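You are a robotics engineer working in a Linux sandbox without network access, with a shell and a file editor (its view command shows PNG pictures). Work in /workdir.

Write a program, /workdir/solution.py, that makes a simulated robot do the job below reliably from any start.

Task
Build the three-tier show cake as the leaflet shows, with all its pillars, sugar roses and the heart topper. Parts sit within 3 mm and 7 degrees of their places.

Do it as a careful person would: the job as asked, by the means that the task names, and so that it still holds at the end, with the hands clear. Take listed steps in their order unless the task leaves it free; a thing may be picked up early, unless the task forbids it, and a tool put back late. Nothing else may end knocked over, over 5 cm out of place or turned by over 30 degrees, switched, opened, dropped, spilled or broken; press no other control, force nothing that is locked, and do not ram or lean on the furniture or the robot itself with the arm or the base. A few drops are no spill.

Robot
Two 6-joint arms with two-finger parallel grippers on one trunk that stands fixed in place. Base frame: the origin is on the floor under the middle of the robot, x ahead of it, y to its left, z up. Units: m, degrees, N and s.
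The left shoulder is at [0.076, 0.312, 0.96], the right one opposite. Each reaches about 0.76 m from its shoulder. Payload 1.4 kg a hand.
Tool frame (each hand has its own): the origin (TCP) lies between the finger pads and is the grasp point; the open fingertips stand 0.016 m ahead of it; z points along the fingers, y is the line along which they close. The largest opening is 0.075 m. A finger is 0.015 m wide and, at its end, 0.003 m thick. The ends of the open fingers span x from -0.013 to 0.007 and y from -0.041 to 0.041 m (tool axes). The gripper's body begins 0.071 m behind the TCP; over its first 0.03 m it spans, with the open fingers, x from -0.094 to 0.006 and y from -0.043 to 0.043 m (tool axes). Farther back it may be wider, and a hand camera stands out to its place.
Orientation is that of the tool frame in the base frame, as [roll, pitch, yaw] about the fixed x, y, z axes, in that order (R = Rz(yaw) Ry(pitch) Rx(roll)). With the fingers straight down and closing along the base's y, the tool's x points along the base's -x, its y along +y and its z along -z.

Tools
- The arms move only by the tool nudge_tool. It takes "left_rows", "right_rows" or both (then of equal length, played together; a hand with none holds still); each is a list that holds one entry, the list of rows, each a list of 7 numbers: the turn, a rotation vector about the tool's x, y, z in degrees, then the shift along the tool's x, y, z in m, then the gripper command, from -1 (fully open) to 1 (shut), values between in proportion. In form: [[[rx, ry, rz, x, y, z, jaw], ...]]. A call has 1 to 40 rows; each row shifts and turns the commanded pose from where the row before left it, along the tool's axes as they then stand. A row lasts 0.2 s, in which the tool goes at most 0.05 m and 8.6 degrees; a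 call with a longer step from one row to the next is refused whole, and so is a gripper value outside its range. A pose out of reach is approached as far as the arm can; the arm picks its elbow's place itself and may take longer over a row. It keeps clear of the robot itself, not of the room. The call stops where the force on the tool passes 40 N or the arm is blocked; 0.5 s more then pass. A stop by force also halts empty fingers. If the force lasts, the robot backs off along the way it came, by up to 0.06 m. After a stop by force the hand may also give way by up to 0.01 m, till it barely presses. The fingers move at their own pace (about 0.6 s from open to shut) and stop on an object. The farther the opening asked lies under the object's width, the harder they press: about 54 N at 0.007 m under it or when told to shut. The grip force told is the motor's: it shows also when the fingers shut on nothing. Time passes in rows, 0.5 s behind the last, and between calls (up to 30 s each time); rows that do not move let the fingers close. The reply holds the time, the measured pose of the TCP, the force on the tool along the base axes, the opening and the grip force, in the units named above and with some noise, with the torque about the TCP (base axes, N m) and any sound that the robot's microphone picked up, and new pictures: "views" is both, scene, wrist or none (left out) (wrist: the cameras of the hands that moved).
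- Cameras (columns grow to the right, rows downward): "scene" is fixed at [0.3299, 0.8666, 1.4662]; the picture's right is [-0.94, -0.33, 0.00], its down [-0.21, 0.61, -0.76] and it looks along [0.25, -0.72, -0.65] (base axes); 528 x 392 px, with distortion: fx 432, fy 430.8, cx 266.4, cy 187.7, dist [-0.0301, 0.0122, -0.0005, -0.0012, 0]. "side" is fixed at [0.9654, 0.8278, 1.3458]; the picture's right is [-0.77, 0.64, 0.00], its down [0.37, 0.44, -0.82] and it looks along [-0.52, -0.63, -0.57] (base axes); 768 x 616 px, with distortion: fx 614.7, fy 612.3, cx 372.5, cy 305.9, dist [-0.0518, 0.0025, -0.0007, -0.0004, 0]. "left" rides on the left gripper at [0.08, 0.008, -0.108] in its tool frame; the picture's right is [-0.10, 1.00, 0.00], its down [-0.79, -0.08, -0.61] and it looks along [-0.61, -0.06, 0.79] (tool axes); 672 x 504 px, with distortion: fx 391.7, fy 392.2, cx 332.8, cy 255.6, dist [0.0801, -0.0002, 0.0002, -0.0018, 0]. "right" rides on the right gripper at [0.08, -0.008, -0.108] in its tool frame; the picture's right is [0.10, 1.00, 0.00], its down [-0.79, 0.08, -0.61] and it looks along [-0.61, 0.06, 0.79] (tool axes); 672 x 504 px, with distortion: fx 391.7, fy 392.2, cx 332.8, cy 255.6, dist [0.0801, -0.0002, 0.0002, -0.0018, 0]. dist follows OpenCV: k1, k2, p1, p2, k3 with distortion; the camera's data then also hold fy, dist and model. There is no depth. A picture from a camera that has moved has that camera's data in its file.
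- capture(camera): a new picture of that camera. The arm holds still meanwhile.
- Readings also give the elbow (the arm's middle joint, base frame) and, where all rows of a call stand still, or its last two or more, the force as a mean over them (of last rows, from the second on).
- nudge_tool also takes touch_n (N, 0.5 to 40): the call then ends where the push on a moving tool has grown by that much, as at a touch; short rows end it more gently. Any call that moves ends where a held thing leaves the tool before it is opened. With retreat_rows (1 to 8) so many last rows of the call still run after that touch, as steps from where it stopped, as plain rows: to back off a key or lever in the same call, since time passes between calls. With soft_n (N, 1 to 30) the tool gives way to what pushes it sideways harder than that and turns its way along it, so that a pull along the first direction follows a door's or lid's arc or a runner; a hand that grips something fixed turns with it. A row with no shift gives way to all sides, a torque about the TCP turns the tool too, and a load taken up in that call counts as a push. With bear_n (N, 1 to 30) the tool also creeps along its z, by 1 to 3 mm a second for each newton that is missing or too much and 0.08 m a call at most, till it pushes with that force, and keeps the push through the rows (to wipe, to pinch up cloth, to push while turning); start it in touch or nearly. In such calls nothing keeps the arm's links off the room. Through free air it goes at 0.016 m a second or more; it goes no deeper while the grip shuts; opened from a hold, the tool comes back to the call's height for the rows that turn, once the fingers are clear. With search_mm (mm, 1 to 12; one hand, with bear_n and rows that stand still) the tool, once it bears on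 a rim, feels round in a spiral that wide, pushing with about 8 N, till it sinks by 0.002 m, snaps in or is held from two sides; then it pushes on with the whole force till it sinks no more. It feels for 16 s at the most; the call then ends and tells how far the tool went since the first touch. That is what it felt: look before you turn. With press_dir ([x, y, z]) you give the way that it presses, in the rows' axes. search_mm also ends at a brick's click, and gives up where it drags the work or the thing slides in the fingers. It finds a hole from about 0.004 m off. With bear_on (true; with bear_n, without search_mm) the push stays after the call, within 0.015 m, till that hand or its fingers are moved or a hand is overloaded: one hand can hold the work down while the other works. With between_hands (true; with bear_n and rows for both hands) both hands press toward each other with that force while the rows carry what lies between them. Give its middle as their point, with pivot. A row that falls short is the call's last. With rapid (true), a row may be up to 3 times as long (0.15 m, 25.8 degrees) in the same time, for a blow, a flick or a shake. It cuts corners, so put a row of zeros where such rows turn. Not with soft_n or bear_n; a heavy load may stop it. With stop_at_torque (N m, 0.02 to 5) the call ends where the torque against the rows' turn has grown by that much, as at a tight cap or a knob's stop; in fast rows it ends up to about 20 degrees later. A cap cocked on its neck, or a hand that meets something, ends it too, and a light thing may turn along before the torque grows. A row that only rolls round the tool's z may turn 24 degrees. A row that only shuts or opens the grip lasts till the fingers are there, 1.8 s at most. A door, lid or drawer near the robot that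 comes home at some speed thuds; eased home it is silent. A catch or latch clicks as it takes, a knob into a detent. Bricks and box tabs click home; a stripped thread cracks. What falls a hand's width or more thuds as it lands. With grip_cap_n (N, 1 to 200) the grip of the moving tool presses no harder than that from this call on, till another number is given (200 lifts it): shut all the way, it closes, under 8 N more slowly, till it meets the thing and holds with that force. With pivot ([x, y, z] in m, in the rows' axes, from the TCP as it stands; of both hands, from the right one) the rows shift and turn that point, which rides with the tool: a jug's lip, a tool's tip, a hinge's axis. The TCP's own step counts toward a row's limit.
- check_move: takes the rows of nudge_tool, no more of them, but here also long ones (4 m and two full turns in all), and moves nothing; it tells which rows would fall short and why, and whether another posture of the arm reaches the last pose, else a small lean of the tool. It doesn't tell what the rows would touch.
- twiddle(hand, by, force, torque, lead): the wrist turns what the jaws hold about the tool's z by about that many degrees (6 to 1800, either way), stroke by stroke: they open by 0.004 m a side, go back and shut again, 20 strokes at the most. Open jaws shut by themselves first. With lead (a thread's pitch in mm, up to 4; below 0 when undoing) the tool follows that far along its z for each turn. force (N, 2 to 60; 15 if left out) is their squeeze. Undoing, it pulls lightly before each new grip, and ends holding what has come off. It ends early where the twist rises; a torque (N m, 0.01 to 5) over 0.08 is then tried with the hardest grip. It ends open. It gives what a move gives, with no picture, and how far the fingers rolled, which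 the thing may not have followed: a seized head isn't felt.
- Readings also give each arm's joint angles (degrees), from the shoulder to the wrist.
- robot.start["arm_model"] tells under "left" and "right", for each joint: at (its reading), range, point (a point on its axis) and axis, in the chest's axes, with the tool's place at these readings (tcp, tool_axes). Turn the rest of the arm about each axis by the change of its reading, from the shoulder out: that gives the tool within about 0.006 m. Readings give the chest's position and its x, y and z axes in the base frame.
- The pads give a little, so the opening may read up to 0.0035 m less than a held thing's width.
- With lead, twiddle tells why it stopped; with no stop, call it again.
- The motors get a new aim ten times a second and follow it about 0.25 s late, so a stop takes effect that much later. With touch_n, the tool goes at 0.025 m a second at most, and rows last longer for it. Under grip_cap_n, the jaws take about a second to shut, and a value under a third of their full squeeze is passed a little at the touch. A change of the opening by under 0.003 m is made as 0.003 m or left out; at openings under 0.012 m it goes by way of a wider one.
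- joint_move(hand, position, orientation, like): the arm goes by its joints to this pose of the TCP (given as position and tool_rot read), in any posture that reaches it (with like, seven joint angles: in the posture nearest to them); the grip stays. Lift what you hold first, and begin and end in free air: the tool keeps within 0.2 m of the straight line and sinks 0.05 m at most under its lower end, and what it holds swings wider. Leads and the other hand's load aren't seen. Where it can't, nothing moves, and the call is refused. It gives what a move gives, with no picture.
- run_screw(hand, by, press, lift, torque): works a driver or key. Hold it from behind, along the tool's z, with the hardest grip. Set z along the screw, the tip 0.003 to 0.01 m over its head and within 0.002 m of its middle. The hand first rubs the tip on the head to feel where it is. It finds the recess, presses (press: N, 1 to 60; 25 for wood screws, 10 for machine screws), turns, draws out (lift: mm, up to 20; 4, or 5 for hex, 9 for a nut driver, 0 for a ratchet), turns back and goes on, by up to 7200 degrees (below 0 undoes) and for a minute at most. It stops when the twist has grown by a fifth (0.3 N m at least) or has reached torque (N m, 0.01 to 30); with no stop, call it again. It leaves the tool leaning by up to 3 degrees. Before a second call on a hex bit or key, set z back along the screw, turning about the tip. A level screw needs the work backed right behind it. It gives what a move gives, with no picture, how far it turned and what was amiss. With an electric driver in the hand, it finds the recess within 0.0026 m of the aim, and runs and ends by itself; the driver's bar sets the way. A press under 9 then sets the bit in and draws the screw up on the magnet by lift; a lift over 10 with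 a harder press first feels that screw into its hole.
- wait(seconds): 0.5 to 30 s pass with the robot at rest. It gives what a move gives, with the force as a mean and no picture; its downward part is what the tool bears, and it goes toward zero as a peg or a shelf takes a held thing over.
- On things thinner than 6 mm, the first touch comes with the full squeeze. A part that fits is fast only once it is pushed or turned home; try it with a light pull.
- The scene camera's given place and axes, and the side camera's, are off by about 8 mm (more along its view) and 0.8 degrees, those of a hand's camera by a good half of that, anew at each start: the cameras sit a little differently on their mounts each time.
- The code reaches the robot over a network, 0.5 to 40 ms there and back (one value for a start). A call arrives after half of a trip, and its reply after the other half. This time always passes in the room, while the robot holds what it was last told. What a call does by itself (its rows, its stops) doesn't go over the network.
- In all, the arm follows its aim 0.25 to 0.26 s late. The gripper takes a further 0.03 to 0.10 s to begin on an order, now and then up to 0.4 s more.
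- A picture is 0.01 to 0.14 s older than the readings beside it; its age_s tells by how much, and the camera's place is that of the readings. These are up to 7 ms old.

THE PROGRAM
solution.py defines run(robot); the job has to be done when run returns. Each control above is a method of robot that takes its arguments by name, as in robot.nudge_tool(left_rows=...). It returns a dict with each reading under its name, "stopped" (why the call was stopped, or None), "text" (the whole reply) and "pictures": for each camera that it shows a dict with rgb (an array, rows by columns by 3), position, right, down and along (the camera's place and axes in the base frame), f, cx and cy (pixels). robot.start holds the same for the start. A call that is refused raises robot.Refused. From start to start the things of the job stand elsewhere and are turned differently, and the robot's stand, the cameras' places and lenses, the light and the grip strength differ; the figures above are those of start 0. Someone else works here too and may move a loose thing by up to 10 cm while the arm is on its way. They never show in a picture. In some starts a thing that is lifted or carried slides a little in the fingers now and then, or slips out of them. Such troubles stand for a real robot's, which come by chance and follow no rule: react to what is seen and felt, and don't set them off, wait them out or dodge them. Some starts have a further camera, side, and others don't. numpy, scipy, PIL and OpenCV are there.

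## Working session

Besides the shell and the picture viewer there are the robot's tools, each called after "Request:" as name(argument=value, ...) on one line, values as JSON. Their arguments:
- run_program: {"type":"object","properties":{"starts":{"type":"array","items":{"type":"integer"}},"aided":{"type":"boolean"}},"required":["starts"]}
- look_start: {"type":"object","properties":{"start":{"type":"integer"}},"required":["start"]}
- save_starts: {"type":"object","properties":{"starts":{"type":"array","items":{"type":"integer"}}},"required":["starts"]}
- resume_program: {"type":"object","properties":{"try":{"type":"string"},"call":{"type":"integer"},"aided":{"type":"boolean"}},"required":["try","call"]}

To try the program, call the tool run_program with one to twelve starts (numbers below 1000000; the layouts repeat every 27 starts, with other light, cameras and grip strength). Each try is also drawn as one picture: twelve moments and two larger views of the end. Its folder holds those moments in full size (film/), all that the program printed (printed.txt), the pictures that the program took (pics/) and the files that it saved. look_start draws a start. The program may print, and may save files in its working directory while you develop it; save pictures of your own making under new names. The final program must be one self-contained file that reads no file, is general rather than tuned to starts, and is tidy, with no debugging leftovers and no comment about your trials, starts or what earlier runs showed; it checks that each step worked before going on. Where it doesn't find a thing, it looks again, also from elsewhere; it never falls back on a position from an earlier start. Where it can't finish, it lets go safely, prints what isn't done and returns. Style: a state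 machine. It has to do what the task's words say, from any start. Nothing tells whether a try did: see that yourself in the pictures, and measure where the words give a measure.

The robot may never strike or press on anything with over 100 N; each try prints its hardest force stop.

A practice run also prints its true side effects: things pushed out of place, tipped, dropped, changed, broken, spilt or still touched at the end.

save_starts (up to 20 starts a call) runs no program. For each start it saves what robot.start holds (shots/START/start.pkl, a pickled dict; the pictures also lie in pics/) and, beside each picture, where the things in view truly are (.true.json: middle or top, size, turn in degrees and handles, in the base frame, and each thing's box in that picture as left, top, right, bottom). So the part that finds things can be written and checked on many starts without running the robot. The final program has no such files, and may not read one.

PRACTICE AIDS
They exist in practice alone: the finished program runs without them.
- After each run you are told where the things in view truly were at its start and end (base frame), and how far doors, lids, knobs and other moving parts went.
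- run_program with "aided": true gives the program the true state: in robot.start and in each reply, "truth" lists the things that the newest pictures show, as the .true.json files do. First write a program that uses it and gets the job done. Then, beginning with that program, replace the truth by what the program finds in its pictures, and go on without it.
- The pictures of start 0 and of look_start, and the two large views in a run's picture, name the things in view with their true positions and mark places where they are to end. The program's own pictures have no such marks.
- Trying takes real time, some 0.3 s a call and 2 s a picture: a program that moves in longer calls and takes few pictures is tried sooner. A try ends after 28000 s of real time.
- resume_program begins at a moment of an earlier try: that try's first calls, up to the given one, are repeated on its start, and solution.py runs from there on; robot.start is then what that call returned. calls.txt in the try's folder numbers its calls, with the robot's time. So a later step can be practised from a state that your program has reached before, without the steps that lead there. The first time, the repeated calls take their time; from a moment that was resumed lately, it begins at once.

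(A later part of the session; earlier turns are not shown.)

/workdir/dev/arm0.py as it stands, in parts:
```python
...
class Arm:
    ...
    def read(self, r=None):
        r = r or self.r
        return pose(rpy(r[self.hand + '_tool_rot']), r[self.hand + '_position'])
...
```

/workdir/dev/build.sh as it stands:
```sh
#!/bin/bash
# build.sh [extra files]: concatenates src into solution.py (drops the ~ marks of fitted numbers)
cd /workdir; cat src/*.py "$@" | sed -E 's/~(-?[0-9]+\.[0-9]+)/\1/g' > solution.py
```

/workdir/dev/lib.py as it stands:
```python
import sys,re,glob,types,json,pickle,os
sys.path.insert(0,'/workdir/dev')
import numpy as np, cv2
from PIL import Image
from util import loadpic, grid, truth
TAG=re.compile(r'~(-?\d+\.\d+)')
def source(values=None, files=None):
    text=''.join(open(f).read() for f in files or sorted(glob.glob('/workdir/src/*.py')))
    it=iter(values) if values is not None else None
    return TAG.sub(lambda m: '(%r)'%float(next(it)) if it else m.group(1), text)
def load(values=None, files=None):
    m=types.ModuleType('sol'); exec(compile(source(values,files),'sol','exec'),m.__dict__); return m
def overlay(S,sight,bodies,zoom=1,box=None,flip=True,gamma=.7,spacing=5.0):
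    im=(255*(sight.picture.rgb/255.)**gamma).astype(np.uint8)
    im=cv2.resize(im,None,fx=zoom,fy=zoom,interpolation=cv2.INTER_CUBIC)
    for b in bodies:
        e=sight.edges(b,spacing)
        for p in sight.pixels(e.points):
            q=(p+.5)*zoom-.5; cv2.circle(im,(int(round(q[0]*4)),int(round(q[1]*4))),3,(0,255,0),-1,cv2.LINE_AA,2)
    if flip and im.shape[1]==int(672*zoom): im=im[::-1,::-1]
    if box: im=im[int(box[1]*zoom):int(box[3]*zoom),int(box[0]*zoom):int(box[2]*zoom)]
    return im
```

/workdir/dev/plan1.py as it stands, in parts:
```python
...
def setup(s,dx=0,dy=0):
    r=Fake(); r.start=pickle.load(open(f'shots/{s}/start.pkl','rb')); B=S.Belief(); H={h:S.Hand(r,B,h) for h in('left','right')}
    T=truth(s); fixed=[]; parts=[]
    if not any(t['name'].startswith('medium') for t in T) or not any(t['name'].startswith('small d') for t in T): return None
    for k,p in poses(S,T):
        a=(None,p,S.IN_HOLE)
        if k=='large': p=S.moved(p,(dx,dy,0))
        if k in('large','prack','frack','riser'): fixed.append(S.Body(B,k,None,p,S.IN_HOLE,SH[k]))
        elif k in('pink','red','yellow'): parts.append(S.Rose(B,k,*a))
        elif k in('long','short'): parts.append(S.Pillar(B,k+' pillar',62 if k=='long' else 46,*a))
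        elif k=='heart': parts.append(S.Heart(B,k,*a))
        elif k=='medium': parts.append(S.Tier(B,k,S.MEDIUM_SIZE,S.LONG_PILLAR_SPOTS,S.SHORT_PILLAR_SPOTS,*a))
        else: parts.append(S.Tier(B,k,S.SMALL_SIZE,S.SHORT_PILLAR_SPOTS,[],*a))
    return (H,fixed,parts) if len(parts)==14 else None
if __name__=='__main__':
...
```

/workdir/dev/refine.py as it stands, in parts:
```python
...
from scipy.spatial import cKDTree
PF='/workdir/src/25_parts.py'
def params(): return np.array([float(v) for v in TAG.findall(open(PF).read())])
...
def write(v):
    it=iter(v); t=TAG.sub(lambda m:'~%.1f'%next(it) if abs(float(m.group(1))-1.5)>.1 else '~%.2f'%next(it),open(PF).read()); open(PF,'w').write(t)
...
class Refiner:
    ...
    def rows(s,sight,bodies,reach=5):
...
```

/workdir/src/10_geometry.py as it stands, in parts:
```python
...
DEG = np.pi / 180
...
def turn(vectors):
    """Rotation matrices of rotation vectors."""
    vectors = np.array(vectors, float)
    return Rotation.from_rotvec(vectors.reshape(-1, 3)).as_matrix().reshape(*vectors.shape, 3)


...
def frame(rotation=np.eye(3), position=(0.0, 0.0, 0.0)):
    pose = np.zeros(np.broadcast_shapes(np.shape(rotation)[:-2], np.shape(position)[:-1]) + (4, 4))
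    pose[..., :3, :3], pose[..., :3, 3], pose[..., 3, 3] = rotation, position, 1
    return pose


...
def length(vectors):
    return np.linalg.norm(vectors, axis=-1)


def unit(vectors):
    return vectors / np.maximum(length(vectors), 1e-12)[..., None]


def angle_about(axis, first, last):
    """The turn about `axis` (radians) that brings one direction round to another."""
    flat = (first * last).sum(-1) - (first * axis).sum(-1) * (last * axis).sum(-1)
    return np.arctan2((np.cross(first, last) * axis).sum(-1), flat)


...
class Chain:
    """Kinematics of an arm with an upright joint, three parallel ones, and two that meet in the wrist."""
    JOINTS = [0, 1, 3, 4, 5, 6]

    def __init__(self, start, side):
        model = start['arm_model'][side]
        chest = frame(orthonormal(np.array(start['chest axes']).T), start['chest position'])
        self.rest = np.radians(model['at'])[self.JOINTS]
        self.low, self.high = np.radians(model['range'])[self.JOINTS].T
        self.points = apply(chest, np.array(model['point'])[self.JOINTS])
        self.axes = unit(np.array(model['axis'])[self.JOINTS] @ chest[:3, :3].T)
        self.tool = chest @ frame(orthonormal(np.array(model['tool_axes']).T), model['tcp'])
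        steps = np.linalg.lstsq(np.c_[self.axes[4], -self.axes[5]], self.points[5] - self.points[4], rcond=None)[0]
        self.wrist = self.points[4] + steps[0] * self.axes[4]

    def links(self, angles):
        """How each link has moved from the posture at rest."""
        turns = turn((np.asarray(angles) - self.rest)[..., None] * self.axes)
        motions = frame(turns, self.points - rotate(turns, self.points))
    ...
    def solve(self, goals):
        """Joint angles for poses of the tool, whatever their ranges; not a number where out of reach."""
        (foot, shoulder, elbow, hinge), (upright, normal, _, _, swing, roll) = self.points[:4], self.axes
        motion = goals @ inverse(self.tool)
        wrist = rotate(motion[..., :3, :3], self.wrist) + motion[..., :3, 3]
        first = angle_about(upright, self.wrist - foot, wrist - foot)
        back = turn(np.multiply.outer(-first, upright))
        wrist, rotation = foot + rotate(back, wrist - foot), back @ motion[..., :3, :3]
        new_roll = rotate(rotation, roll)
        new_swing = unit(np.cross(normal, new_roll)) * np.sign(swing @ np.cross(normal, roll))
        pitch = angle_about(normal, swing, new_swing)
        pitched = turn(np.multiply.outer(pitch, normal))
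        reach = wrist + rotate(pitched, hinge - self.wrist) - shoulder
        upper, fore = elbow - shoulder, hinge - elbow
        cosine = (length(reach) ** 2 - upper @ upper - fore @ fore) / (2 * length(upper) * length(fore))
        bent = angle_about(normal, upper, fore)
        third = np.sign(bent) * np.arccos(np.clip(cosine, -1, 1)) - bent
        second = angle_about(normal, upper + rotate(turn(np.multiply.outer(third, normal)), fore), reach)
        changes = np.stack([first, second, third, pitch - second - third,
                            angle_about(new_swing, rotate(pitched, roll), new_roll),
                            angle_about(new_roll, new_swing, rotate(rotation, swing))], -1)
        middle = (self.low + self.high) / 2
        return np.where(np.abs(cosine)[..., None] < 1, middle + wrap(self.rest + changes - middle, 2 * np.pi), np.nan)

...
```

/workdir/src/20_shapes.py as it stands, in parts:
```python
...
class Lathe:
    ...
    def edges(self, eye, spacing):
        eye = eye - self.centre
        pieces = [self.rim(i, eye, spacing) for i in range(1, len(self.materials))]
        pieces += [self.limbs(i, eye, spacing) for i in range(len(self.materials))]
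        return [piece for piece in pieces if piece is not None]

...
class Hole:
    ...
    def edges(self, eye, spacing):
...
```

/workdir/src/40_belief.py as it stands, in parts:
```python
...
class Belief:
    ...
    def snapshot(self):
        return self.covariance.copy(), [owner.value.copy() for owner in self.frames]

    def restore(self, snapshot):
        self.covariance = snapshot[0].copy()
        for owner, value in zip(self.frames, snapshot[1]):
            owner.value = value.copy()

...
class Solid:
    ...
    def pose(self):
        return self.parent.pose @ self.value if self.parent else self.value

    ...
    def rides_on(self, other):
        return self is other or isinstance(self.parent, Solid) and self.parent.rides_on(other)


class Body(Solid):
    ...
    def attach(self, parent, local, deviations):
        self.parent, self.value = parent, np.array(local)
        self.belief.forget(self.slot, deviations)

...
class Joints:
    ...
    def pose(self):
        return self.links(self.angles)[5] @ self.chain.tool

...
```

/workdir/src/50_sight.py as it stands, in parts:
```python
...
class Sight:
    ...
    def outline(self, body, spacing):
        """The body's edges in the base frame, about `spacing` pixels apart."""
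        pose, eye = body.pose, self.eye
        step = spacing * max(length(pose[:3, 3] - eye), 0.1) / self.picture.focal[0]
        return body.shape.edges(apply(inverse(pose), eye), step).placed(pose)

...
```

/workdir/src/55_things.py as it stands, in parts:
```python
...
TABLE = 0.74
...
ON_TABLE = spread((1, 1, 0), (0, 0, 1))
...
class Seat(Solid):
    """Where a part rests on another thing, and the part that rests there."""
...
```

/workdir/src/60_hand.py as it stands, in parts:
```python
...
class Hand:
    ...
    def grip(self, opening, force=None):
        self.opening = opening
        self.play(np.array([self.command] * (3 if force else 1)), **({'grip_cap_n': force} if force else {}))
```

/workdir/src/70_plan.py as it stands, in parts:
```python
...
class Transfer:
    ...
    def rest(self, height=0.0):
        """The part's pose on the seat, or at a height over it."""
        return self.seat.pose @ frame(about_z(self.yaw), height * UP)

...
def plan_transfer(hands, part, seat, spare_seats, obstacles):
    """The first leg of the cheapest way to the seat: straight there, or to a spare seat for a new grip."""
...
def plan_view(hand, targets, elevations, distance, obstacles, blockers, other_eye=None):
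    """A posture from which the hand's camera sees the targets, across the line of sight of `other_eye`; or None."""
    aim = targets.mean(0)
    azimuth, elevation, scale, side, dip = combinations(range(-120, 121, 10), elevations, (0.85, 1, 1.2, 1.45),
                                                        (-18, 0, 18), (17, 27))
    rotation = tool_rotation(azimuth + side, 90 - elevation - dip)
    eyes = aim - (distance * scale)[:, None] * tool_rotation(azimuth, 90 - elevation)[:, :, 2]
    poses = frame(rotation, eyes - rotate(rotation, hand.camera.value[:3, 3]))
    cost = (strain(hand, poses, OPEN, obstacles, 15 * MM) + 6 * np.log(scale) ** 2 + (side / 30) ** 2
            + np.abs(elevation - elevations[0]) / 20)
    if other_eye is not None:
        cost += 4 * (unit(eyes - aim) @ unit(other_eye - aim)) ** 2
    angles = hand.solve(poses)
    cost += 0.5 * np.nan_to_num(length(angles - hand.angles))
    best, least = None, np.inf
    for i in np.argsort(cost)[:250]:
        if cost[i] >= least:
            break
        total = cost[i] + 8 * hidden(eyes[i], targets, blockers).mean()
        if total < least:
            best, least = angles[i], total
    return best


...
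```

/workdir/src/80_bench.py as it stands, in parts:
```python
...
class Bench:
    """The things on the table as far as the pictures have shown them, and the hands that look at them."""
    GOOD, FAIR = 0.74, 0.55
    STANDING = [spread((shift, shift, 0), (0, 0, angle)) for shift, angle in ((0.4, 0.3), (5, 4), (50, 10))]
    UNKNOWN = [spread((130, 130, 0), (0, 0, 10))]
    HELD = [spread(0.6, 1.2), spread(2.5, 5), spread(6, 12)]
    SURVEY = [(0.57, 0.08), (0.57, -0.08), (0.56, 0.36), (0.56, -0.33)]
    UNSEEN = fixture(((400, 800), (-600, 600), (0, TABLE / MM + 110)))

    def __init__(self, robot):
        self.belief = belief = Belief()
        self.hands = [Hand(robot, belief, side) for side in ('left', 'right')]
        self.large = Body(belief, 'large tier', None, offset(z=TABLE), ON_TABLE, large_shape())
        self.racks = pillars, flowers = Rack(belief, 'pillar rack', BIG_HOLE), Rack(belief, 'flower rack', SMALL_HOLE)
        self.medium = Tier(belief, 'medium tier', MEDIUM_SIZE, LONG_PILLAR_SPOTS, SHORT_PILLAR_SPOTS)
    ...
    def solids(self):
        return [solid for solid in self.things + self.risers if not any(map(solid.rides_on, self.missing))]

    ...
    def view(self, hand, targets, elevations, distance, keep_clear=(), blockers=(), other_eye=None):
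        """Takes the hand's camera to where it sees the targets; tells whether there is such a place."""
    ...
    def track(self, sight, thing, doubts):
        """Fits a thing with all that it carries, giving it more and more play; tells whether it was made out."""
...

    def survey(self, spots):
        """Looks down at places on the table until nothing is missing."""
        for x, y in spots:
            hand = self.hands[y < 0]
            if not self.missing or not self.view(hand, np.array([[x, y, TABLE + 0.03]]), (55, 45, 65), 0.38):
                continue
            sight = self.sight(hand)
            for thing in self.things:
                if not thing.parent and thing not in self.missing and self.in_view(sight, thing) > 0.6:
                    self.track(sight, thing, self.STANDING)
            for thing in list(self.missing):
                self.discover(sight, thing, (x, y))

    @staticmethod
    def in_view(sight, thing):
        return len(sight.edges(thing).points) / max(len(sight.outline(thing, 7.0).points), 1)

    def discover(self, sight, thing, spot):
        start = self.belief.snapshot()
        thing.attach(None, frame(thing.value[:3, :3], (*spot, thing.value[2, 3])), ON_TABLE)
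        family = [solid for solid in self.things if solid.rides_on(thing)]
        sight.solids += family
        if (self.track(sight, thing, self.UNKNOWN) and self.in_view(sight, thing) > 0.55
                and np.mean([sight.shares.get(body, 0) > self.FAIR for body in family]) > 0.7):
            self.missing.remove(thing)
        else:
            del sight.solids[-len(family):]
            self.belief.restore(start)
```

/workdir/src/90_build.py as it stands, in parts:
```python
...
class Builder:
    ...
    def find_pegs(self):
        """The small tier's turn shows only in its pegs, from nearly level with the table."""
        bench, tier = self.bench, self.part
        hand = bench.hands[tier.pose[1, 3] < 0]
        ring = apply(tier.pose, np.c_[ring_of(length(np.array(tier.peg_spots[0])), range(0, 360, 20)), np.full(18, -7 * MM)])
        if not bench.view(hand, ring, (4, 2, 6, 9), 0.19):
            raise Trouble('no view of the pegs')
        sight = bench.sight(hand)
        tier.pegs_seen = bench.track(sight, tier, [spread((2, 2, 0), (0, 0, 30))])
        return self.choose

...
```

```bash
cd /workdir && cat runs/009_start0/log.txt; ls runs/009_start0 runs/009_start0/pics; cat > dev/ov.py <<'E'
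import sys,cv2,numpy as np
# ov.py run cols scale n n n ...
run,cols,scale=sys.argv[1],int(sys.argv[2]),float(sys.argv[3]); import glob
d=glob.glob(f'/workdir/runs/{run}*')[0] if not run.startswith('tmp') else '/workdir/'+run
ims=[]
for n in sys.argv[4:]:
    n,_,box=n.partition(':'); im=cv2.imread(f'{d}/ov/{int(n):03d}.jpg')
    if box: x0,y0,x1,y1=map(int,box.split(',')); im=im[y0:y1,x0:x1]
    im=cv2.resize(im,None,fx=scale,fy=scale,interpolation=cv2.INTER_AREA if scale<1 else cv2.INTER_CUBIC); cv2.putText(im,n,(4,16),0,.55,(0,255,255),2); ims.append(im)
w=max(i.shape[1] for i in ims);h=max(i.shape[0] for i in ims); cols=min(cols,len(ims))
W=np.zeros((h*((len(ims)+cols-1)//cols),w*cols,3),np.uint8)
for k,i in enumerate(ims): W[(k//cols)*h:(k//cols)*h+i.shape[0],(k%cols)*w:(k%cols)*w+i.shape[1]]=i
cv2.imwrite('/workdir/tmp/o.png',W)
E
python3 dev/ov.py 009 2 0.9 1 2 3 4
```

```text
== survey [0s c0] 
      c1 L rows 12 at [467.3, 192.0, 979.2] lead [1.3, -0.3, -0.7] gap 74.9 sq 0 F [-1.0, -0.0, 1.0]
   pic1 L large tier: ok r0.80 0.79 moved 66.1mm 7.2deg at [600.4, 23.0, 740.0] yaw -7.6  0.6s
   pic1 L pillar rack: FAIL 0.11 moved 0.0mm 0.0deg at [570.0, 80.0, 740.0] yaw 0.0 [('pillar rack', 0.0), ('long pillar', 0.15), ('short pillar', 0.07), ('long pillar', 0.0), ('short pillar', 0.1), ('long pillar', 0.13), ('short pillar', 0.31)] 0.5s
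   pic1 L flower rack: ok 0.98 moved 277.7mm 3.7deg at [507.0, -190.4, 740.0] yaw -3.7  0.3s
   pic1 L medium tier: FAIL r0.33 0.24 moved 0.0mm 0.0deg at [570.0, 80.0, 776.0] yaw 0.0 [('medium tier', 0.24)] 0.6s
   pic1 L small tier: FAIL r0.27 0.26 moved 0.0mm 0.0deg at [570.0, 80.0, 776.0] yaw 0.0 [('small tier', 0.26)] 0.5s
      c3 R rows 11 at [465.2, -191.9, 983.1] lead [0.4, 1.6, -1.5] gap 74.9 sq 0 F [-3.0, -1.0, -1.0]
   pic2 R large tier: ok 0.87 moved 15.3mm 8.8deg at [601.4, 23.7, 740.0] yaw -5.2  0.1s
   pic2 R pillar rack: ok 0.84 moved 314.9mm 4.1deg at [520.2, 230.8, 740.0] yaw -4.0  0.4s
   pic2 R medium tier: FAIL r0.13 0.15 moved 0.0mm 0.0deg at [570.0, -80.0, 776.0] yaw -0.0 [('medium tier', 0.15)] 0.7s
   pic2 R small tier: FAIL r0.14 0.18 moved 0.0mm 0.0deg at [570.0, -80.0, 776.0] yaw -0.0 [('small tier', 0.18)] 0.6s
      c5 L rows 7 at [480.4, 367.3, 956.9] lead [0.5, 1.4, -2.1] gap 74.9 sq 0 F [-1.0, -1.0, -1.0]
   pic3 L medium tier: ok r0.86 0.87 moved 55.3mm 26.7deg at [570.4, 413.9, 776.0] yaw 26.7  0.8s
   pic3 L small tier: FAIL r0.35 0.31 moved 0.0mm 0.0deg at [560.0, 360.0, 776.0] yaw -0.0 [('small tier', 0.31)] 0.6s
      c7 R rows 7 at [481.3, -333.2, 958.5] lead [-0.5, -2.0, -0.3] gap 74.9 sq 0 F [-1.0, -0.0, -1.0]
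   pic4 R small tier: ok r1.00 1.00 moved 97.5mm 2.6deg at [464.1, -345.4, 776.0] yaw -2.6  0.5s
END 0
runs/009_start0:
calls.txt
film
film.png
log.txt
ov
pics
printed.txt
rec.pkl
solution.py

runs/009_start0/pics:
000_left.json
000_left.png
000_right.json
000_right.png
000_scene.json
000_scene.png
000_side.json
000_side.png
002_left.json
002_left.png
005_right.json
005_right.png
007_left.json
007_left.png
010_right.json
010_right.png
```

View /workdir/tmp/o.png

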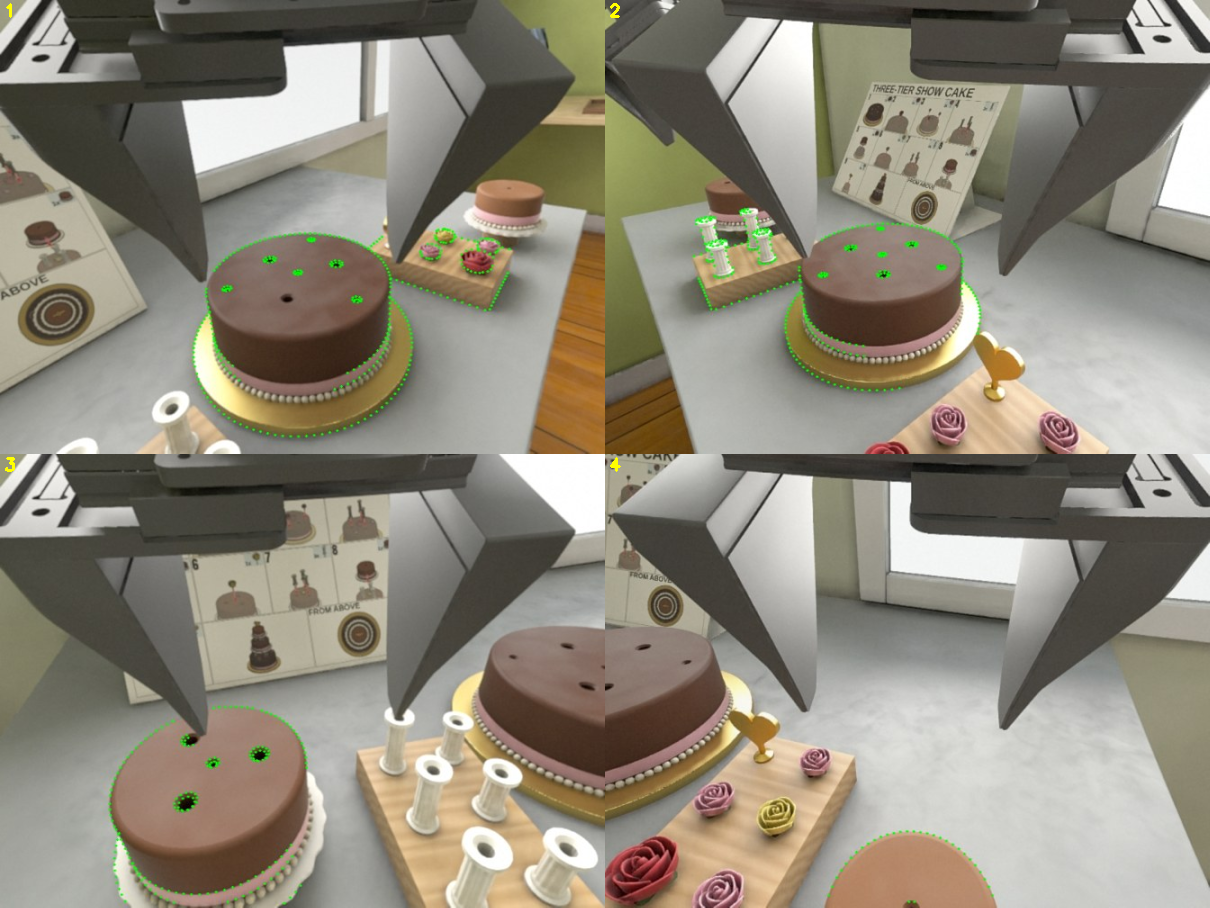

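```bash
cd /workdir && python3 - <<'E'
p='src/80_bench.py'; s=open(p).read()
a=s.index('    def survey(')
s=s[:a]+'''    def survey(self, spots):
        """Looks down at places on the table, and again at what was only glimpsed, until nothing is missing."""
        spots = list(spots)
        for _ in range(len(spots) + 6):
            if not self.missing or not spots:
                return
            x, y = spots.pop(0)
            hand = self.hands[int(y < 0)]
            if not self.view(hand, np.array([[x, y, TABLE + 0.03]]), (55, 45, 65), 0.4):
                continue
            sight = self.sight(hand)
            for thing in self.things:
                if not thing.parent and thing not in self.missing and self.in_view(sight, thing) > 0.5:
                    self.track(sight, thing, self.STANDING)
            for thing in list(self.missing):
                glimpse = self.discover(sight, thing, (x, y))
                if glimpse is not None and all(length(glimpse - spot) > 0.06 for spot in [(x, y), *spots]):
                    spots.append(glimpse)

    @staticmethod
    def in_view(sight, thing):
        return len(sight.edges(thing).points) / max(len(sight.outline(thing, 7.0).points), 1)

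    def discover(self, sight, thing, spot):
        """Searches a picture for a missing thing; tells its place if too little of it shows to be sure."""
        start = self.belief.snapshot()
        thing.attach(None, frame(thing.value[:3, :3], (*spot, thing.value[2, 3])), ON_TABLE)
        family = [solid for solid in self.things if solid.rides_on(thing)]
        sight.solids += family
        glimpse = thing.pose[:2, 3] if self.track(sight, thing, self.UNKNOWN) else None
        if (glimpse is not None and self.in_view(sight, thing) > 0.65
                and np.mean([sight.shares.get(body, 0) > self.FAIR for body in family]) > 0.7):
            self.missing.remove(thing)
            return None
        del sight.solids[-len(family):]
        self.belief.restore(start)
        return glimpse
'''
s=s.replace("SURVEY = [(0.57, 0.08), (0.57, -0.08), (0.56, 0.36), (0.56, -0.33)]","SURVEY = [(0.55, 0.1), (0.55, -0.08), (0.53, 0.36), (0.53, -0.33), (0.66, 0.33), (0.66, -0.33), (0.45, 0.2), (0.45, -0.2)]")
open(p,'w').write(s)
p='src/70_plan.py'; s=open(p).read()
s=s.replace("""    if other_eye is not None:
        cost += 4 * (unit(eyes - aim) @ unit(other_eye - aim)) ** 2
""","""    cost += (azimuth / 40) ** 2 if other_eye is None else 4 * (unit(eyes - aim) @ unit(other_eye - aim)) ** 2
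""")
open(p,'w').write(s)
p='src/90_build.py'; s=open(p).read()
s=s.replace("bench.hands[tier.pose[1, 3] < 0]","bench.hands[int(tier.pose[1, 3] < 0)]")
open(p,'w').write(s)
E
dev/build.sh dev/wrap.py
```

```text
(no output)
```

Request:
run_program(starts=[0], aided=true)

```text
start 0: the program ran to its end; ended at 79 s after 55 calls; force stops 0; side effects: show red is still touched; picture: runs/010_start0/film.png
truly, at the start (base frame, m): large dummy tier middle [0.609, 0.034, 0.783], turned -94.0 degrees; medium dummy tier middle [0.57, 0.42, 0.803], turned -61.0 degrees; small dummy tier middle [0.478, -0.335, 0.798], turned -43.0 degrees; long pillar middle [0.469, 0.271, 0.794], turned 87.0 degrees; short pillar middle [0.466, 0.215, 0.786], turned 87.0 degrees; long pillar middle [0.527, 0.268, 0.794], turned 87.0 degrees; short pillar middle [0.524, 0.212, 0.786], turned 87.0 degrees; long pillar middle [0.584, 0.265, 0.794], turned 87.0 degrees; short pillar middle [0.581, 0.209, 0.786], turned 87.0 degrees; pink sugar rose middle [0.472, -0.213, 0.774], turned -120.0 degrees; pink sugar rose middle [0.53, -0.157, 0.774], turned 140.0 degrees; pink sugar rose middle [0.588, -0.213, 0.774], turned -20.0 degrees; red sugar rose middle [0.472, -0.157, 0.778], turned 90.0 degrees; yellow sugar rose middle [0.53, -0.213, 0.774], turned -70.0 degrees; heart topper middle [0.588, -0.157, 0.793], turned -90.0 degrees; wooden riser middle [0.478, -0.335, 0.758], turned 112.0 degrees
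truly, at the end (base frame, m): large dummy tier middle [0.693, -0.009, 0.783], turned -94.0 degrees; medium dummy tier middle [0.57, 0.42, 0.803], turned -61.0 degrees; small dummy tier middle [0.478, -0.335, 0.798], turned -43.0 degrees; long pillar middle [0.469, 0.271, 0.794], turned 87.0 degrees; short pillar middle [0.466, 0.215, 0.786], turned 87.0 degrees; long pillar middle [0.527, 0.268, 0.794], turned 87.0 degrees; short pillar middle [0.524, 0.212, 0.786], turned 87.0 degrees; long pillar middle [0.584, 0.265, 0.794], turned 87.0 degrees; short pillar middle [0.581, 0.209, 0.786], turned 87.0 degrees; pink sugar rose middle [0.472, -0.213, 0.774], turned -120.0 degrees; pink sugar rose middle [0.53, -0.157, 0.774], turned 140.0 degrees; pink sugar rose middle [0.588, -0.213, 0.774], turned -20.0 degrees; red sugar rose middle [0.694, -0.011, 0.872], turned 87.0 degrees; yellow sugar rose middle [0.53, -0.213, 0.774], turned -70.0 degrees; heart topper middle [0.588, -0.157, 0.793], turned -90.0 degrees; pillar rack middle [0.525, 0.24, 0.758], turned -93.0 degrees
a pose lies out of the right arm's reach
placed 0/14, 55 calls, 17 pictures, 96 s
```

```bash
cd /workdir && cut -c1-200 runs/010_start0/log.txt | tail -n +14; cat runs/010_start0/calls.txt | head -12 | cut -c1-200
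```

```text
      c5 L rows 8 at [441.9, 338.7, 967.6] lead [1.2, 0.2, 1.2] gap 74.9 sq 0 F [2.0, -1.0, 0.0]
   pic3 L pillar rack: ok 0.87 moved 122.8mm 4.5deg at [530.1, 237.7, 740.0] yaw -4.3  0.5s
   pic3 L flower rack: FAIL 0.48 moved 0.0mm 0.0deg at [530.0, 360.0, 740.0] yaw 0.0 [('red rose', 0.25), ('pink rose', 0.42), ('pink rose', 0.38), ('yellow rose', 0.44), ('heart', 0.18), ('pink rose'
   pic3 L medium tier: ok r0.88 0.88 moved 75.3mm 27.0deg at [577.5, 417.2, 776.0] yaw 27.2  0.6s
   pic3 L small tier: FAIL r0.25 0.22 moved 0.0mm 0.0deg at [530.0, 360.0, 776.0] yaw 0.0 [('small tier', 0.22)] 0.5s
      c7 R rows 7 at [444.2, -305.2, 972.2] lead [-0.7, -0.2, -0.1] gap 74.9 sq 0 F [4.0, -0.0, 1.0]
   pic4 R pillar rack: FAIL 0.14 moved 0.0mm 0.0deg at [530.0, -330.0, 740.0] yaw -0.0 [('pillar rack', 0.09), ('long pillar', 0.31), ('short pillar', 0.14), ('long pillar', 0.13), ('short pillar', 0.
   pic4 R flower rack: ok 0.97 moved 140.7mm 1.4deg at [527.7, -186.9, 740.0] yaw -1.2  0.4s
   pic4 R small tier: ok r0.90 0.92 moved 58.2mm 9.9deg at [473.0, -335.6, 776.0] yaw -10.0  0.5s
      c9 L rows 3 at [493.2, 326.1, 992.6] lead [1.9, -1.9, -0.1] gap 74.9 sq 0 F [-2.0, -1.0, -2.0]
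   pic5 L medium tier: ok 0.93 moved 1.6mm 0.2deg at [577.6, 417.2, 776.0] yaw 27.4  0.1s
   pic5 L pillar rack: FAIL 0.10 moved 0.0mm 0.0deg at [660.0, 330.0, 740.0] yaw -0.0 [('pillar rack', 0.04), ('long pillar', 0.14), ('short pillar', 0.0), ('long pillar', 0.19), ('short pillar', 0.04
   pic5 L flower rack: FAIL 0.43 moved 0.0mm 0.0deg at [660.0, 330.0, 740.0] yaw 0.0 [('heart', 0.16)] 0.4s
   pic5 L small tier: FAIL r0.31 0.27 moved 0.0mm 0.0deg at [660.0, 330.0, 776.0] yaw 0.0 [('small tier', 0.27)] 0.5s
      c11 R rows 3 at [494.2, -321.6, 996.3] lead [-0.0, 0.7, -0.7] gap 74.9 sq 0 F [-0.0, 0.0, -0.0]
   pic6 R pillar rack: FAIL 0.07 moved 0.0mm 0.0deg at [660.0, -330.0, 740.0] yaw -0.0 [('pillar rack', 0.03), ('long pillar', 0.25), ('short pillar', 0.04), ('long pillar', 0.1), ('short pillar', 0.0
   pic6 R flower rack: ok 0.96 moved 193.3mm 1.2deg at [528.6, -186.7, 740.0] yaw -1.2  0.3s
   pic6 R small tier: FAIL r0.10 0.12 moved 0.0mm 0.0deg at [660.0, -330.0, 776.0] yaw 0.0 [('small tier', 0.12)] 0.5s
      c13 L rows 7 at [362.4, 194.7, 967.0] lead [-1.5, -0.6, 1.5] gap 74.9 sq 0 F [1.0, 0.0, 0.0]
   pic7 L large tier: ok 0.78 moved 3.3mm 0.3deg at [611.3, 29.2, 740.0] yaw -4.4  0.1s
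   pic7 L medium tier: ok 0.83 moved 1.6mm 0.1deg at [577.6, 416.9, 776.0] yaw 27.9  0.0s
   pic7 L pillar rack: ok 0.87 moved 88.3mm 3.6deg at [530.2, 237.4, 740.0] yaw -3.6  0.5s
   pic7 L flower rack: ok 0.67 moved 88.2mm 3.8deg at [529.9, 237.4, 740.0] yaw -3.8 [('red rose', 0.53), ('yellow rose', 0.5), ('heart', 0.21)] 0.4s
   pic7 L small tier: FAIL r0.36 0.19 moved 0.0mm 0.0deg at [450.0, 200.0, 776.0] yaw 0.0 [('small tier', 0.19)] 0.5s
      c15 R rows 7 at [360.5, -191.4, 972.1] lead [-0.3, 0.5, -0.2] gap 74.9 sq 0 F [1.0, 1.0, 0.0]
   pic8 R large tier: ok 0.82 moved 6.3mm 0.7deg at [611.4, 30.5, 740.0] yaw -4.3  0.1s
   pic8 R flower rack: ok 0.95 moved 81.4mm 0.7deg at [530.3, -187.1, 740.0] yaw -0.7  0.4s
   pic8 R small tier: ok r0.83 0.84 moved 139.2mm 17.4deg at [476.4, -336.7, 776.0] yaw -17.4  0.6s
== choose [43s c16] 
== reach [44s c16] red rose left tilt 43 cost 0.0 seat red rose
      c17 L rows 12 at [461.0, -135.4, 849.9] lead [-1.0, -1.5, -2.3] gap 55.9 sq 0 F [-2.0, 1.0, -0.0]
   pic9 L flower rack: ok 0.97 moved 6.4mm 0.4deg at [530.2, -187.6, 740.0] yaw -0.8  0.1s
== post_watcher [49s c18] 
      c19 L rows 23 at [258.9, 480.7, 992.0] lead [-2.0, -2.4, -1.6] gap 55.9 sq 0 F [-2.0, -1.0, -0.0]
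      c20 R rows 13 at [643.4, -73.6, 914.2] lead [-1.1, -0.9, -2.9] gap 74.9 sq 0 F [-8.0, -1.0, -1.0]
   pic10 R large tier: ok 0.17 0.19 r0.96 0.92 moved 92.8mm 0.6deg at [695.2, -10.5, 740.0] yaw -4.8  0.9s
== choose [60s c21] 
== reach [61s c21] red rose right tilt 55 cost 0.3 seat red rose
      c22 R rows 9 at [448.2, -172.1, 840.5] lead [-0.8, -0.6, 1.0] gap 55.9 sq 0 F [2.0, -0.0, -1.0]
   pic11 R flower rack: ok 0.93 moved 4.2mm 0.2deg at [530.0, -187.3, 740.0] yaw -0.7  0.1s
== post_watcher [66s c23] 
      c24 L rows 17 at [612.9, 114.3, 902.8] lead [3.4, -0.9, -2.9] gap 74.9 sq 0 F [-4.0, 1.0, -1.0]
   pic12 L large tier: ok 0.81 moved 3.2mm 0.5deg at [695.2, -12.7, 740.0] yaw -4.6  0.1s
== grasp [71s c25] 
      c26 R rows 1 at [445.1, -173.9, 841.7] lead [0.6, 0.6, 2.6] gap 55.9 sq 0 F [1.0, 0.0, -1.0]
      c27 R rows 1 at [445.6, -173.3, 842.2] lead [2.1, 1.3, 2.6] gap 55.9 sq 0 F [-2.0, 0.0, -2.0]
      c28 R rows 1 at [447.1, -172.4, 843.8] lead [2.1, 1.1, 1.0] gap 55.9 sq 0 F [-0.0, -2.0, -0.0]
      c29 R rows 1 at [449.1, -172.3, 844.1] lead [0.1, 0.8, -0.8] gap 55.9 sq 0 F [-3.0, -3.0, 3.0]
      c30 R rows 1 at [447.3, -171.5, 842.3] lead [-0.0, -0.3, -0.9] gap 55.9 sq 0 F [0.0, -1.0, 1.0]
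      c31 R rows 1 at [447.3, -171.8, 842.2] lead [-0.2, -1.2, -1.0] gap 55.9 sq 0 F [-0.0, -0.0, 0.0]
      c32 R rows 1 at [447.7, -173.1, 842.5] lead [-0.7, -0.7, -1.3] gap 55.9 sq 0 F [2.0, 1.0, -1.0]
    settle 7 calls miss [-0.5, 0.4, -0.2] 0.2deg
      c33 R rows 2 at [451.6, -170.4, 822.6] lead [2.7, 1.8, 0.5] gap 55.9 sq 0 F [-4.0, -1.0, 3.0]
      c34 R rows 1 at [456.4, -167.2, 825.3] lead [1.4, 0.9, -0.3] gap 55.9 sq 0 F [0.0, -1.0, 1.0]
      c35 R rows 1 at [455.3, -167.5, 824.1] lead [1.3, 0.3, 0.1] gap 55.9 sq 0 F [1.0, -0.0, -1.0]
      c36 R rows 1 at [455.4, -167.8, 824.1] lead [1.1, -0.0, 0.5] gap 55.9 sq 0 F [-1.0, 1.0, -0.0]
    settle 4 calls miss [-0.2, -0.3, 0.5] 0.1deg
   pic13 R flower rack: ok 0.95 moved 0.4mm 0.1deg at [529.9, -187.3, 740.0] yaw -0.8  0.1s
      c38 R rows 2 at [462.3, -164.4, 804.3] lead [2.9, 1.9, 0.3] gap 55.9 sq 0 F [-0.0, -2.0, 1.0]
      c39 R rows 1 at [466.8, -161.6, 802.9] lead [1.1, 1.0, 0.2] gap 55.9 sq 0 F [-1.0, -1.0, 1.0]
      c40 R rows 1 at [466.9, -161.8, 803.1] lead [-0.7, 0.3, -0.1] gap 55.9 sq 0 F [0.0, -1.0, 0.0]
      c41 R rows 1 at [465.4, -162.8, 801.6] lead [-1.1, 0.6, 1.2] gap 55.9 sq 0 F [1.0, 1.0, -0.0]
      c42 R rows 1 at [465.0, -162.0, 803.0] lead [-1.1, 0.0, 1.0] gap 55.9 sq 0 F [0.0, 0.0, -2.0]
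    settle 5 calls miss [0.1, -0.6, -0.0] 0.1deg
   pic14 R flower rack: ok 0.94 moved 1.5mm 0.1deg at [529.9, -187.1, 740.0] yaw -0.8  0.1s
      c44 R rows 1 at [463.8, -161.8, 803.8] lead [-0.6, -0.3, 1.2] gap 55.9 sq 0 F [4.0, 0.0, -2.0]
      c45 R rows 1 at [464.0, -162.6, 804.1] lead [0.4, 0.0, -0.1] gap 55.9 sq 0 F [0.0, -0.0, -0.0]
      c46 R rows 1 at [464.0, -163.0, 803.9] lead [1.4, 0.8, -1.2] gap 55.9 sq 0 F [-1.0, -0.0, 1.0]
      c47 R rows 1 at [464.6, -160.9, 803.2] lead [1.8, -0.6, -1.7] gap 55.9 sq 0 F [-2.0, -0.0, 2.0]
      c48 R rows 1 at [465.4, -162.0, 802.7] lead [1.4, -0.9, -1.6] gap 55.9 sq 0 F [0.0, 0.0, 1.0]
    settle 5 calls miss [-0.3, -0.2, 0.2] 0.1deg
      c49 R rows 3 at [465.5, -162.0, 802.7] lead [1.3, -0.9, -1.6] gap 34.6 sq 27 F [-1.0, 0.0, 0.0]
    truth [0.471, -0.156, 0.778] 90.0 tilt 0 [0.754, 0.802]
== lift [87s c49] 
      c50 R rows 2 at [464.9, -163.1, 808.8] lead [1.9, 0.3, 3.3] gap 34.6 sq 26 F [-1.0, 0.0, -2.0]
      c51 R rows 5 at [465.1, -161.8, 841.8] lead [2.2, 0.4, 4.0] gap 34.6 sq 27 F [2.0, 0.0, -2.0]
   pic15 R red rose: ok 0.99 moved 1.5mm 1.0deg at [473.6, -157.1, 814.3] yaw -0.9 inhand [16.5, 0.3, 22.8] lean 0.9  0.0s
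    truth [0.471, -0.156, 0.817] 90.0 tilt 0 [0.793, 0.841]
== carry [92s c52] 
      c53 R rows 14 at [688.8, -15.0, 899.5] lead [-1.4, -0.9, -6.2] gap 34.6 sq 26 F [1.0, 1.0, -0.0]
== align [94s c53] 
   pic16 R large tier: ok 0.93 moved 5.5mm 0.6deg at [694.7, -12.9, 740.0] yaw -4.5  0.1s
   pic16 R red rose: ok 0.83 moved 0.4mm 0.5deg at [699.1, -13.0, 869.1] yaw -4.1 inhand [16.4, 0.3, 23.2] lean 0.8  0.0s
   pic17 L large tier: ok 0.82 moved 0.2mm 0.0deg at [694.7, -12.9, 740.0] yaw -4.5  0.1s
   pic17 L red rose: ok 0.81 moved 2.8mm 2.1deg at [697.3, -14.4, 870.6] yaw -4.1 inhand [16.4, -0.0, 20.7] lean 1.7  0.0s
END 0
1 3.6 s nudge_tool
2 3.6 s capture
3 9.6 s nudge_tool
4 9.6 s capture
5 13.8 s nudge_tool
6 13.8 s capture
7 17.9 s nudge_tool
8 17.9 s capture
9 20.4 s nudge_tool
10 20.4 s capture
11 23.0 s nudge_tool
12 23.0 s capture
```

```bash
cd /workdir && python3 - <<'E'
p='src/10_geometry.py'; s=open(p).read()
s=s.replace("""        self.wrist = self.points[4] + steps[0] * self.axes[4]
""","""        self.wrist = self.points[4] + steps[0] * self.axes[4]
        self.upper, self.fore = np.diff(self.points[1:4], axis=0)
        self.bent = angle_about(self.axes[1], self.upper, self.fore)
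        self.low[2] = max(self.low[2], self.rest[2] - self.bent + self.LEAST_BEND)
""")
s=s.replace("    JOINTS = [0, 1, 3, 4, 5, 6]\n","    JOINTS = [0, 1, 3, 4, 5, 6]\n    LEAST_BEND = 12 * DEG\n")
s=s.replace("(foot, shoulder, elbow, hinge), (upright, normal, _, _, swing, roll) = self.points[:4], self.axes","(foot, shoulder, _, hinge), (upright, normal, _, _, swing, roll) = self.points[:4], self.axes")
s=s.replace("""        upper, fore = elbow - shoulder, hinge - elbow
""","""        upper, fore, bent = self.upper, self.fore, self.bent
""").replace("""        bent = angle_about(normal, upper, fore)
""","")
open(p,'w').write(s)
E
cat > dev/plan4.py <<'E'
from plan1 import *
for x,y in eval(sys.argv[1]):
    H,fixed,parts=setup(0,x-.609,y-.034); L=[b for b in fixed if b.name=='large'][0]; F=[b for b in fixed if b.name=='frack'][0]; line=f'{x:.2f} {y:.2f}|'
    steps=[('red',(0,0),87)]+[('pink',p,87) for p in S.ROSE_SPOTS]+[('long',p,87) for p in S.LONG_PILLAR_SPOTS]+[('medium',(0,0),149),('yellow',(0,0),215)]+[('short',p,215) for p in S.SHORT_PILLAR_SPOTS]+[('small',(0,0),261),('heart',(0,0),317)]
    for k,spot,z in steps:
        seat=S.Seat(k,L,spot,z); C=[p for p in parts if p.name.startswith(k) and not p.seat]; p=C[0]
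        for leg in range(2):
            spare=[S.Seat('spare',F,q,36) for q in S.RACK_SPOTS] if k=='heart' else []
            t=min([S.plan_transfer(H.values(),p,seat,spare,S.ROOM+fixed+[o for o in parts if o is not p]) for p in C],key=lambda t:t.cost); p=t.part
            tilt=np.degrees(np.arccos(-t.grip[2,2])); line+=f' {k[0]}{t.hand.side[0].upper()}{tilt:.0f}:{t.cost:.0f}'
            if t.seat is seat: break
            p.value=t.rest(); line+=f'>'
        p.value=seat.pose; p.seat=seat
    print(line,flush=True)
print(np.degrees(H['left'].chain.low),np.degrees(H['left'].chain.bent))
E
cat > dev/back1.py <<'E'
import os; os.environ['OMP_NUM_THREADS']='1'
from lib import *
S=load()
def track(run):
    R=pickle.load(open(run+'/rec.pkl','rb')); st=R[0][2]; out={}
    for side in('left','right'):
        ch=S.Chain(st,side); rd=lambda r:S.frame(S.Rotation.from_euler('xyz',r[side+'_tool_rot'],degrees=True).as_matrix(),r[side+'_position'])
        cmd=rd(st); rows=[]
        for name,kw,r in R[1:]:
            if name=='nudge_tool' and side+'_rows' in kw:
                for row in kw[side+'_rows'][0]: cmd=cmd@S.frame(S.turn(np.radians(row[:3])),row[3:6])
                if r['stopped']: cmd=rd(r)
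                rows.append(np.r_[np.degrees(ch.solve(cmd)),np.degrees(ch.solve(rd(r))),len(kw[side+'_rows'][0])])
        out[side]=np.array(rows)
    return out
if __name__=='__main__':
    A=track(sys.argv[1])[sys.argv[2]]; np.set_printoptions(precision=2,suppress=True,linewidth=200,formatter={'float':lambda v:'%6.2f'%v})
    for a,b in list(zip(A,A[1:]))[int(sys.argv[3]):int(sys.argv[4])]: print('%2d dcmd'%b[12],b[:6]-a[:6],'dq',b[6:12]-a[6:12],'lead',b[:6]-b[6:12])
E
(python3 dev/plan4.py "[(.64,.03),(.68,.03),(.68,-.03)]" > tmp/a.txt 2>&1 & python3 dev/plan4.py "[(.66,.03),(.70,.03),(.72,0)]" > tmp/b.txt 2>&1; wait); cat tmp/a.txt tmp/b.txt; python3 dev/back1.py runs/010_start0 right 4 32
```

```text
Traceback (most recent call last):
  File "/workdir/dev/plan4.py", line 3, in <module>
    H,fixed,parts=setup(0,x-.609,y-.034); L=[b for b in fixed if b.name=='large'][0]; F=[b for b in fixed if b.name=='frack'][0]; line=f'{x:.2f} {y:.2f}|'
                  ~~~~~^^^^^^^^^^^^^^^^^
  File "/workdir/dev/plan1.py", line 11, in setup
    a=(None,p,S.IN_HOLE)
              ^^^^^^^^^
AttributeError: module 'sol' has no attribute 'IN_HOLE'. Did you mean: 'BIG_HOLE'?
Traceback (most recent call last):
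  File "/workdir/dev/plan4.py", line 3, in <module>
    H,fixed,parts=setup(0,x-.609,y-.034); L=[b for b in fixed if b.name=='large'][0]; F=[b for b in fixed if b.name=='frack'][0]; line=f'{x:.2f} {y:.2f}|'
                  ~~~~~^^^^^^^^^^^^^^^^^
  File "/workdir/dev/plan1.py", line 11, in setup
    a=(None,p,S.IN_HOLE)
              ^^^^^^^^^
AttributeError: module 'sol' has no attribute 'IN_HOLE'. Did you mean: 'BIG_HOLE'?
 9 dcmd [  2.61 -52.83 112.54 -75.10  35.25  34.19] dq [  2.56 -53.63 114.92 -76.16  35.09  34.10] lead [ -0.01  -0.34   0.51  -0.54   0.11   0.09]
 1 dcmd [  0.49  -0.42   0.45  -0.31   0.26   0.48] dq [  0.38  -0.37   0.84  -0.59   0.20   0.20] lead [  0.09  -0.38   0.12  -0.26   0.17   0.36]
 1 dcmd [  0.15   0.30  -0.46   0.01   0.19   0.18] dq [  0.05   0.01  -0.20   0.19  -0.04  -0.03] lead [  0.20  -0.09  -0.14  -0.45   0.40   0.58]
 1 dcmd [  0.10   0.29  -0.26  -0.18   0.23   0.21] dq [  0.04  -0.02  -0.31   0.08   0.11   0.63] lead [  0.26   0.21  -0.09  -0.71   0.51   0.15]
 1 dcmd [  0.05   0.30   0.05  -0.26   0.11  -0.42] dq [  0.07   0.29  -0.08  -0.64   0.27  -0.18] lead [  0.25   0.22   0.03  -0.32   0.35  -0.09]
 1 dcmd [ -0.02   0.00   0.13   0.39  -0.17  -0.24] dq [  0.22   0.06   0.12   0.22   0.11  -0.12] lead [  0.01   0.17   0.05  -0.15   0.07  -0.20]
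 1 dcmd [ -0.25  -0.06   0.01   0.18  -0.28  -0.12] dq [ -0.05   0.01   0.02  -0.03  -0.04  -0.03] lead [ -0.18   0.10   0.03   0.05  -0.17  -0.29]
 1 dcmd [ -0.19  -0.07  -0.02   0.21  -0.24  -0.09] dq [ -0.22  -0.07  -0.02   0.10  -0.10  -0.07] lead [ -0.16   0.10   0.04   0.16  -0.30  -0.31]
 2 dcmd [  0.47   5.31  -1.25  -4.01   0.22   0.25] dq [  0.09   4.97  -0.94  -3.10  -0.34  -0.18] lead [  0.22   0.44  -0.27  -0.75   0.25   0.12]
 1 dcmd [  0.33   0.32  -0.31  -0.89   0.53   0.41] dq [  0.46   0.46  -0.16  -1.79   0.70   0.56] lead [  0.10   0.30  -0.42   0.16   0.08  -0.03]
 1 dcmd [ -0.14  -0.16  -0.14   0.91  -0.18  -0.15] dq [ -0.08  -0.02  -0.17   0.77  -0.19  -0.05] lead [  0.03   0.17  -0.39   0.30   0.09  -0.12]
 1 dcmd [ -0.07  -0.14   0.03   0.14   0.00  -0.09] dq [ -0.06  -0.02  -0.10   0.24  -0.04  -0.01] lead [  0.03   0.05  -0.26   0.20   0.13  -0.21]
 2 dcmd [  0.52   6.03  -1.75  -4.50   0.46   0.44] dq [  0.23   5.57  -1.62  -3.63   0.06   0.03] lead [  0.32   0.51  -0.39  -0.67   0.53   0.21]
 1 dcmd [  0.32   0.83  -0.35  -0.99   0.54   0.29] dq [  0.34   1.18  -0.52  -1.56   0.49   0.47] lead [  0.30   0.16  -0.22  -0.10   0.59   0.03]
 1 dcmd [ -0.02  -0.36   0.19   0.57   0.05  -0.16] dq [  0.02  -0.06  -0.02   0.13   0.10  -0.24] lead [  0.26  -0.14  -0.00   0.34   0.53   0.10]
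 1 dcmd [ -0.05  -0.30   0.21   0.44  -0.06   0.07] dq [ -0.08  -0.04   0.02   0.57  -0.01   0.02] lead [  0.29  -0.40   0.19   0.21   0.49   0.16]
 1 dcmd [  0.02  -0.27   0.20  -0.12  -0.05   0.05] dq [  0.16  -0.30   0.11   0.07   0.12   0.07] lead [  0.16  -0.36   0.28   0.02   0.32   0.14]
 1 dcmd [  0.12  -0.14   0.20  -0.28   0.04   0.32] dq [  0.41  -0.21   0.17  -0.03   0.66   0.48] lead [ -0.13  -0.29   0.31  -0.22  -0.30  -0.02]
 1 dcmd [ -0.32   0.41  -0.17  -0.32  -0.64  -0.33] dq [ -0.36   0.02   0.19  -0.42  -0.77  -0.41] lead [ -0.08   0.10  -0.05  -0.12  -0.17   0.06]
 1 dcmd [  0.04   0.38  -0.35   0.11   0.13   0.08] dq [ -0.07  -0.00  -0.06   0.18  -0.05  -0.02] lead [  0.03   0.49  -0.34  -0.19   0.01   0.16]
 1 dcmd [  0.11   0.38  -0.30  -0.06   0.18   0.10] dq [  0.34   0.30  -0.27  -0.07   0.29   0.14] lead [ -0.20   0.57  -0.37  -0.18  -0.11   0.12]
 1 dcmd [ -0.23   0.08  -0.03   0.01  -0.12  -0.05] dq [ -0.26   0.18  -0.11  -0.03  -0.23  -0.10] lead [ -0.18   0.47  -0.28  -0.13   0.00   0.17]
 3 dcmd [  0.00   0.00   0.00   0.00   0.00   0.00] dq [ -0.01   0.01  -0.02   0.01  -0.00  -0.00] lead [ -0.17   0.46  -0.26  -0.14   0.01   0.17]
 2 dcmd [ -0.01  -2.46  -0.22   2.68  -0.01  -0.01] dq [ -0.06  -1.60  -0.11   1.99   0.18  -0.01] lead [ -0.12  -0.41  -0.37   0.55  -0.19   0.17]
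 5 dcmd [ -0.01  -6.87  -1.46   8.06  -0.23  -0.03] dq [ -0.02  -6.90  -1.29   7.95  -0.22   0.19] lead [ -0.11  -0.38  -0.54   0.66  -0.20  -0.04]
14 dcmd [  8.49  55.23 -112.47  57.70  10.00   7.06] dq [  8.32  57.40 -119.31  61.72   9.39   6.79] lead [  0.06  -2.55   6.31  -3.36   0.40   0.22]
```

```bash
cd /workdir && python3 - <<'E'
p='dev/plan1.py'; s=open(p).read()
s=s.replace("a=(None,p,S.IN_HOLE)","a=()").replace("S.IN_HOLE","S.ON_TABLE")
s=s.replace("    return (H,fixed,parts)","        if k not in('large','prack','frack','riser'): parts[-1].value=p\n    return (H,fixed,parts)")
open(p,'w').write(s)
E
(python3 dev/plan4.py "[(.64,.03),(.68,.03),(.68,-.03)]" > tmp/a.txt 2>&1 & python3 dev/plan4.py "[(.66,.03),(.70,.03),(.72,0)]" > tmp/b.txt 2>&1; wait); cat tmp/a.txt tmp/b.txt
```

```text
0.64 0.03| rL47:0 pL51:0 pR51:0 pR43:0 lL60:1 lL44:0 lL48:0 mL71:0 yL59:0 sL68:1 sL56:0 sL60:1 sL71:0 hR44:10> hL77:2
0.68 0.03| rL55:0 pL59:1 pR63:1 pR47:0 lL20:inf lL52:0 lL56:0 mL71:0 yL63:1 sL72:2 sL64:1 sL68:1 sR71:0 hR44:11> hL83:3
0.68 -0.03| rR55:0 pL67:1 pR59:1 pR43:0 lR68:5 lL56:0 lL64:1 mL71:0 yR63:1 sR76:2 sL64:1 sR68:2 sR71:0 hR44:12> hR83:4
[-148.      -88.       25.7897  -88.        2.     -118.    ] 83.85026270492854
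0.66 0.03| rL51:0 pL55:0 pR59:0 pR43:0 lL64:2 lL48:0 lL52:0 mL71:0 yL59:1 sL72:1 sL60:0 sL64:1 sL71:0 hR44:10> hL80:2
0.70 0.03| rL59:1 pL63:1 pR63:2 pR51:0 lL20:inf lL56:0 lL60:0 mL71:0 yL15:inf sL80:4 sL64:1 sL68:2 sR71:0 hR44:11> hL86:3
0.72 0.00| rL67:1 pL75:2 pL15:inf pR51:0 lL20:inf lL60:1 lL72:1 mL71:0 yL15:inf sL20:inf sL20:inf sR68:4 sR71:0 hL20:inf
[-148.      -88.       25.7897  -88.        2.     -118.    ] 83.85026270492854
```

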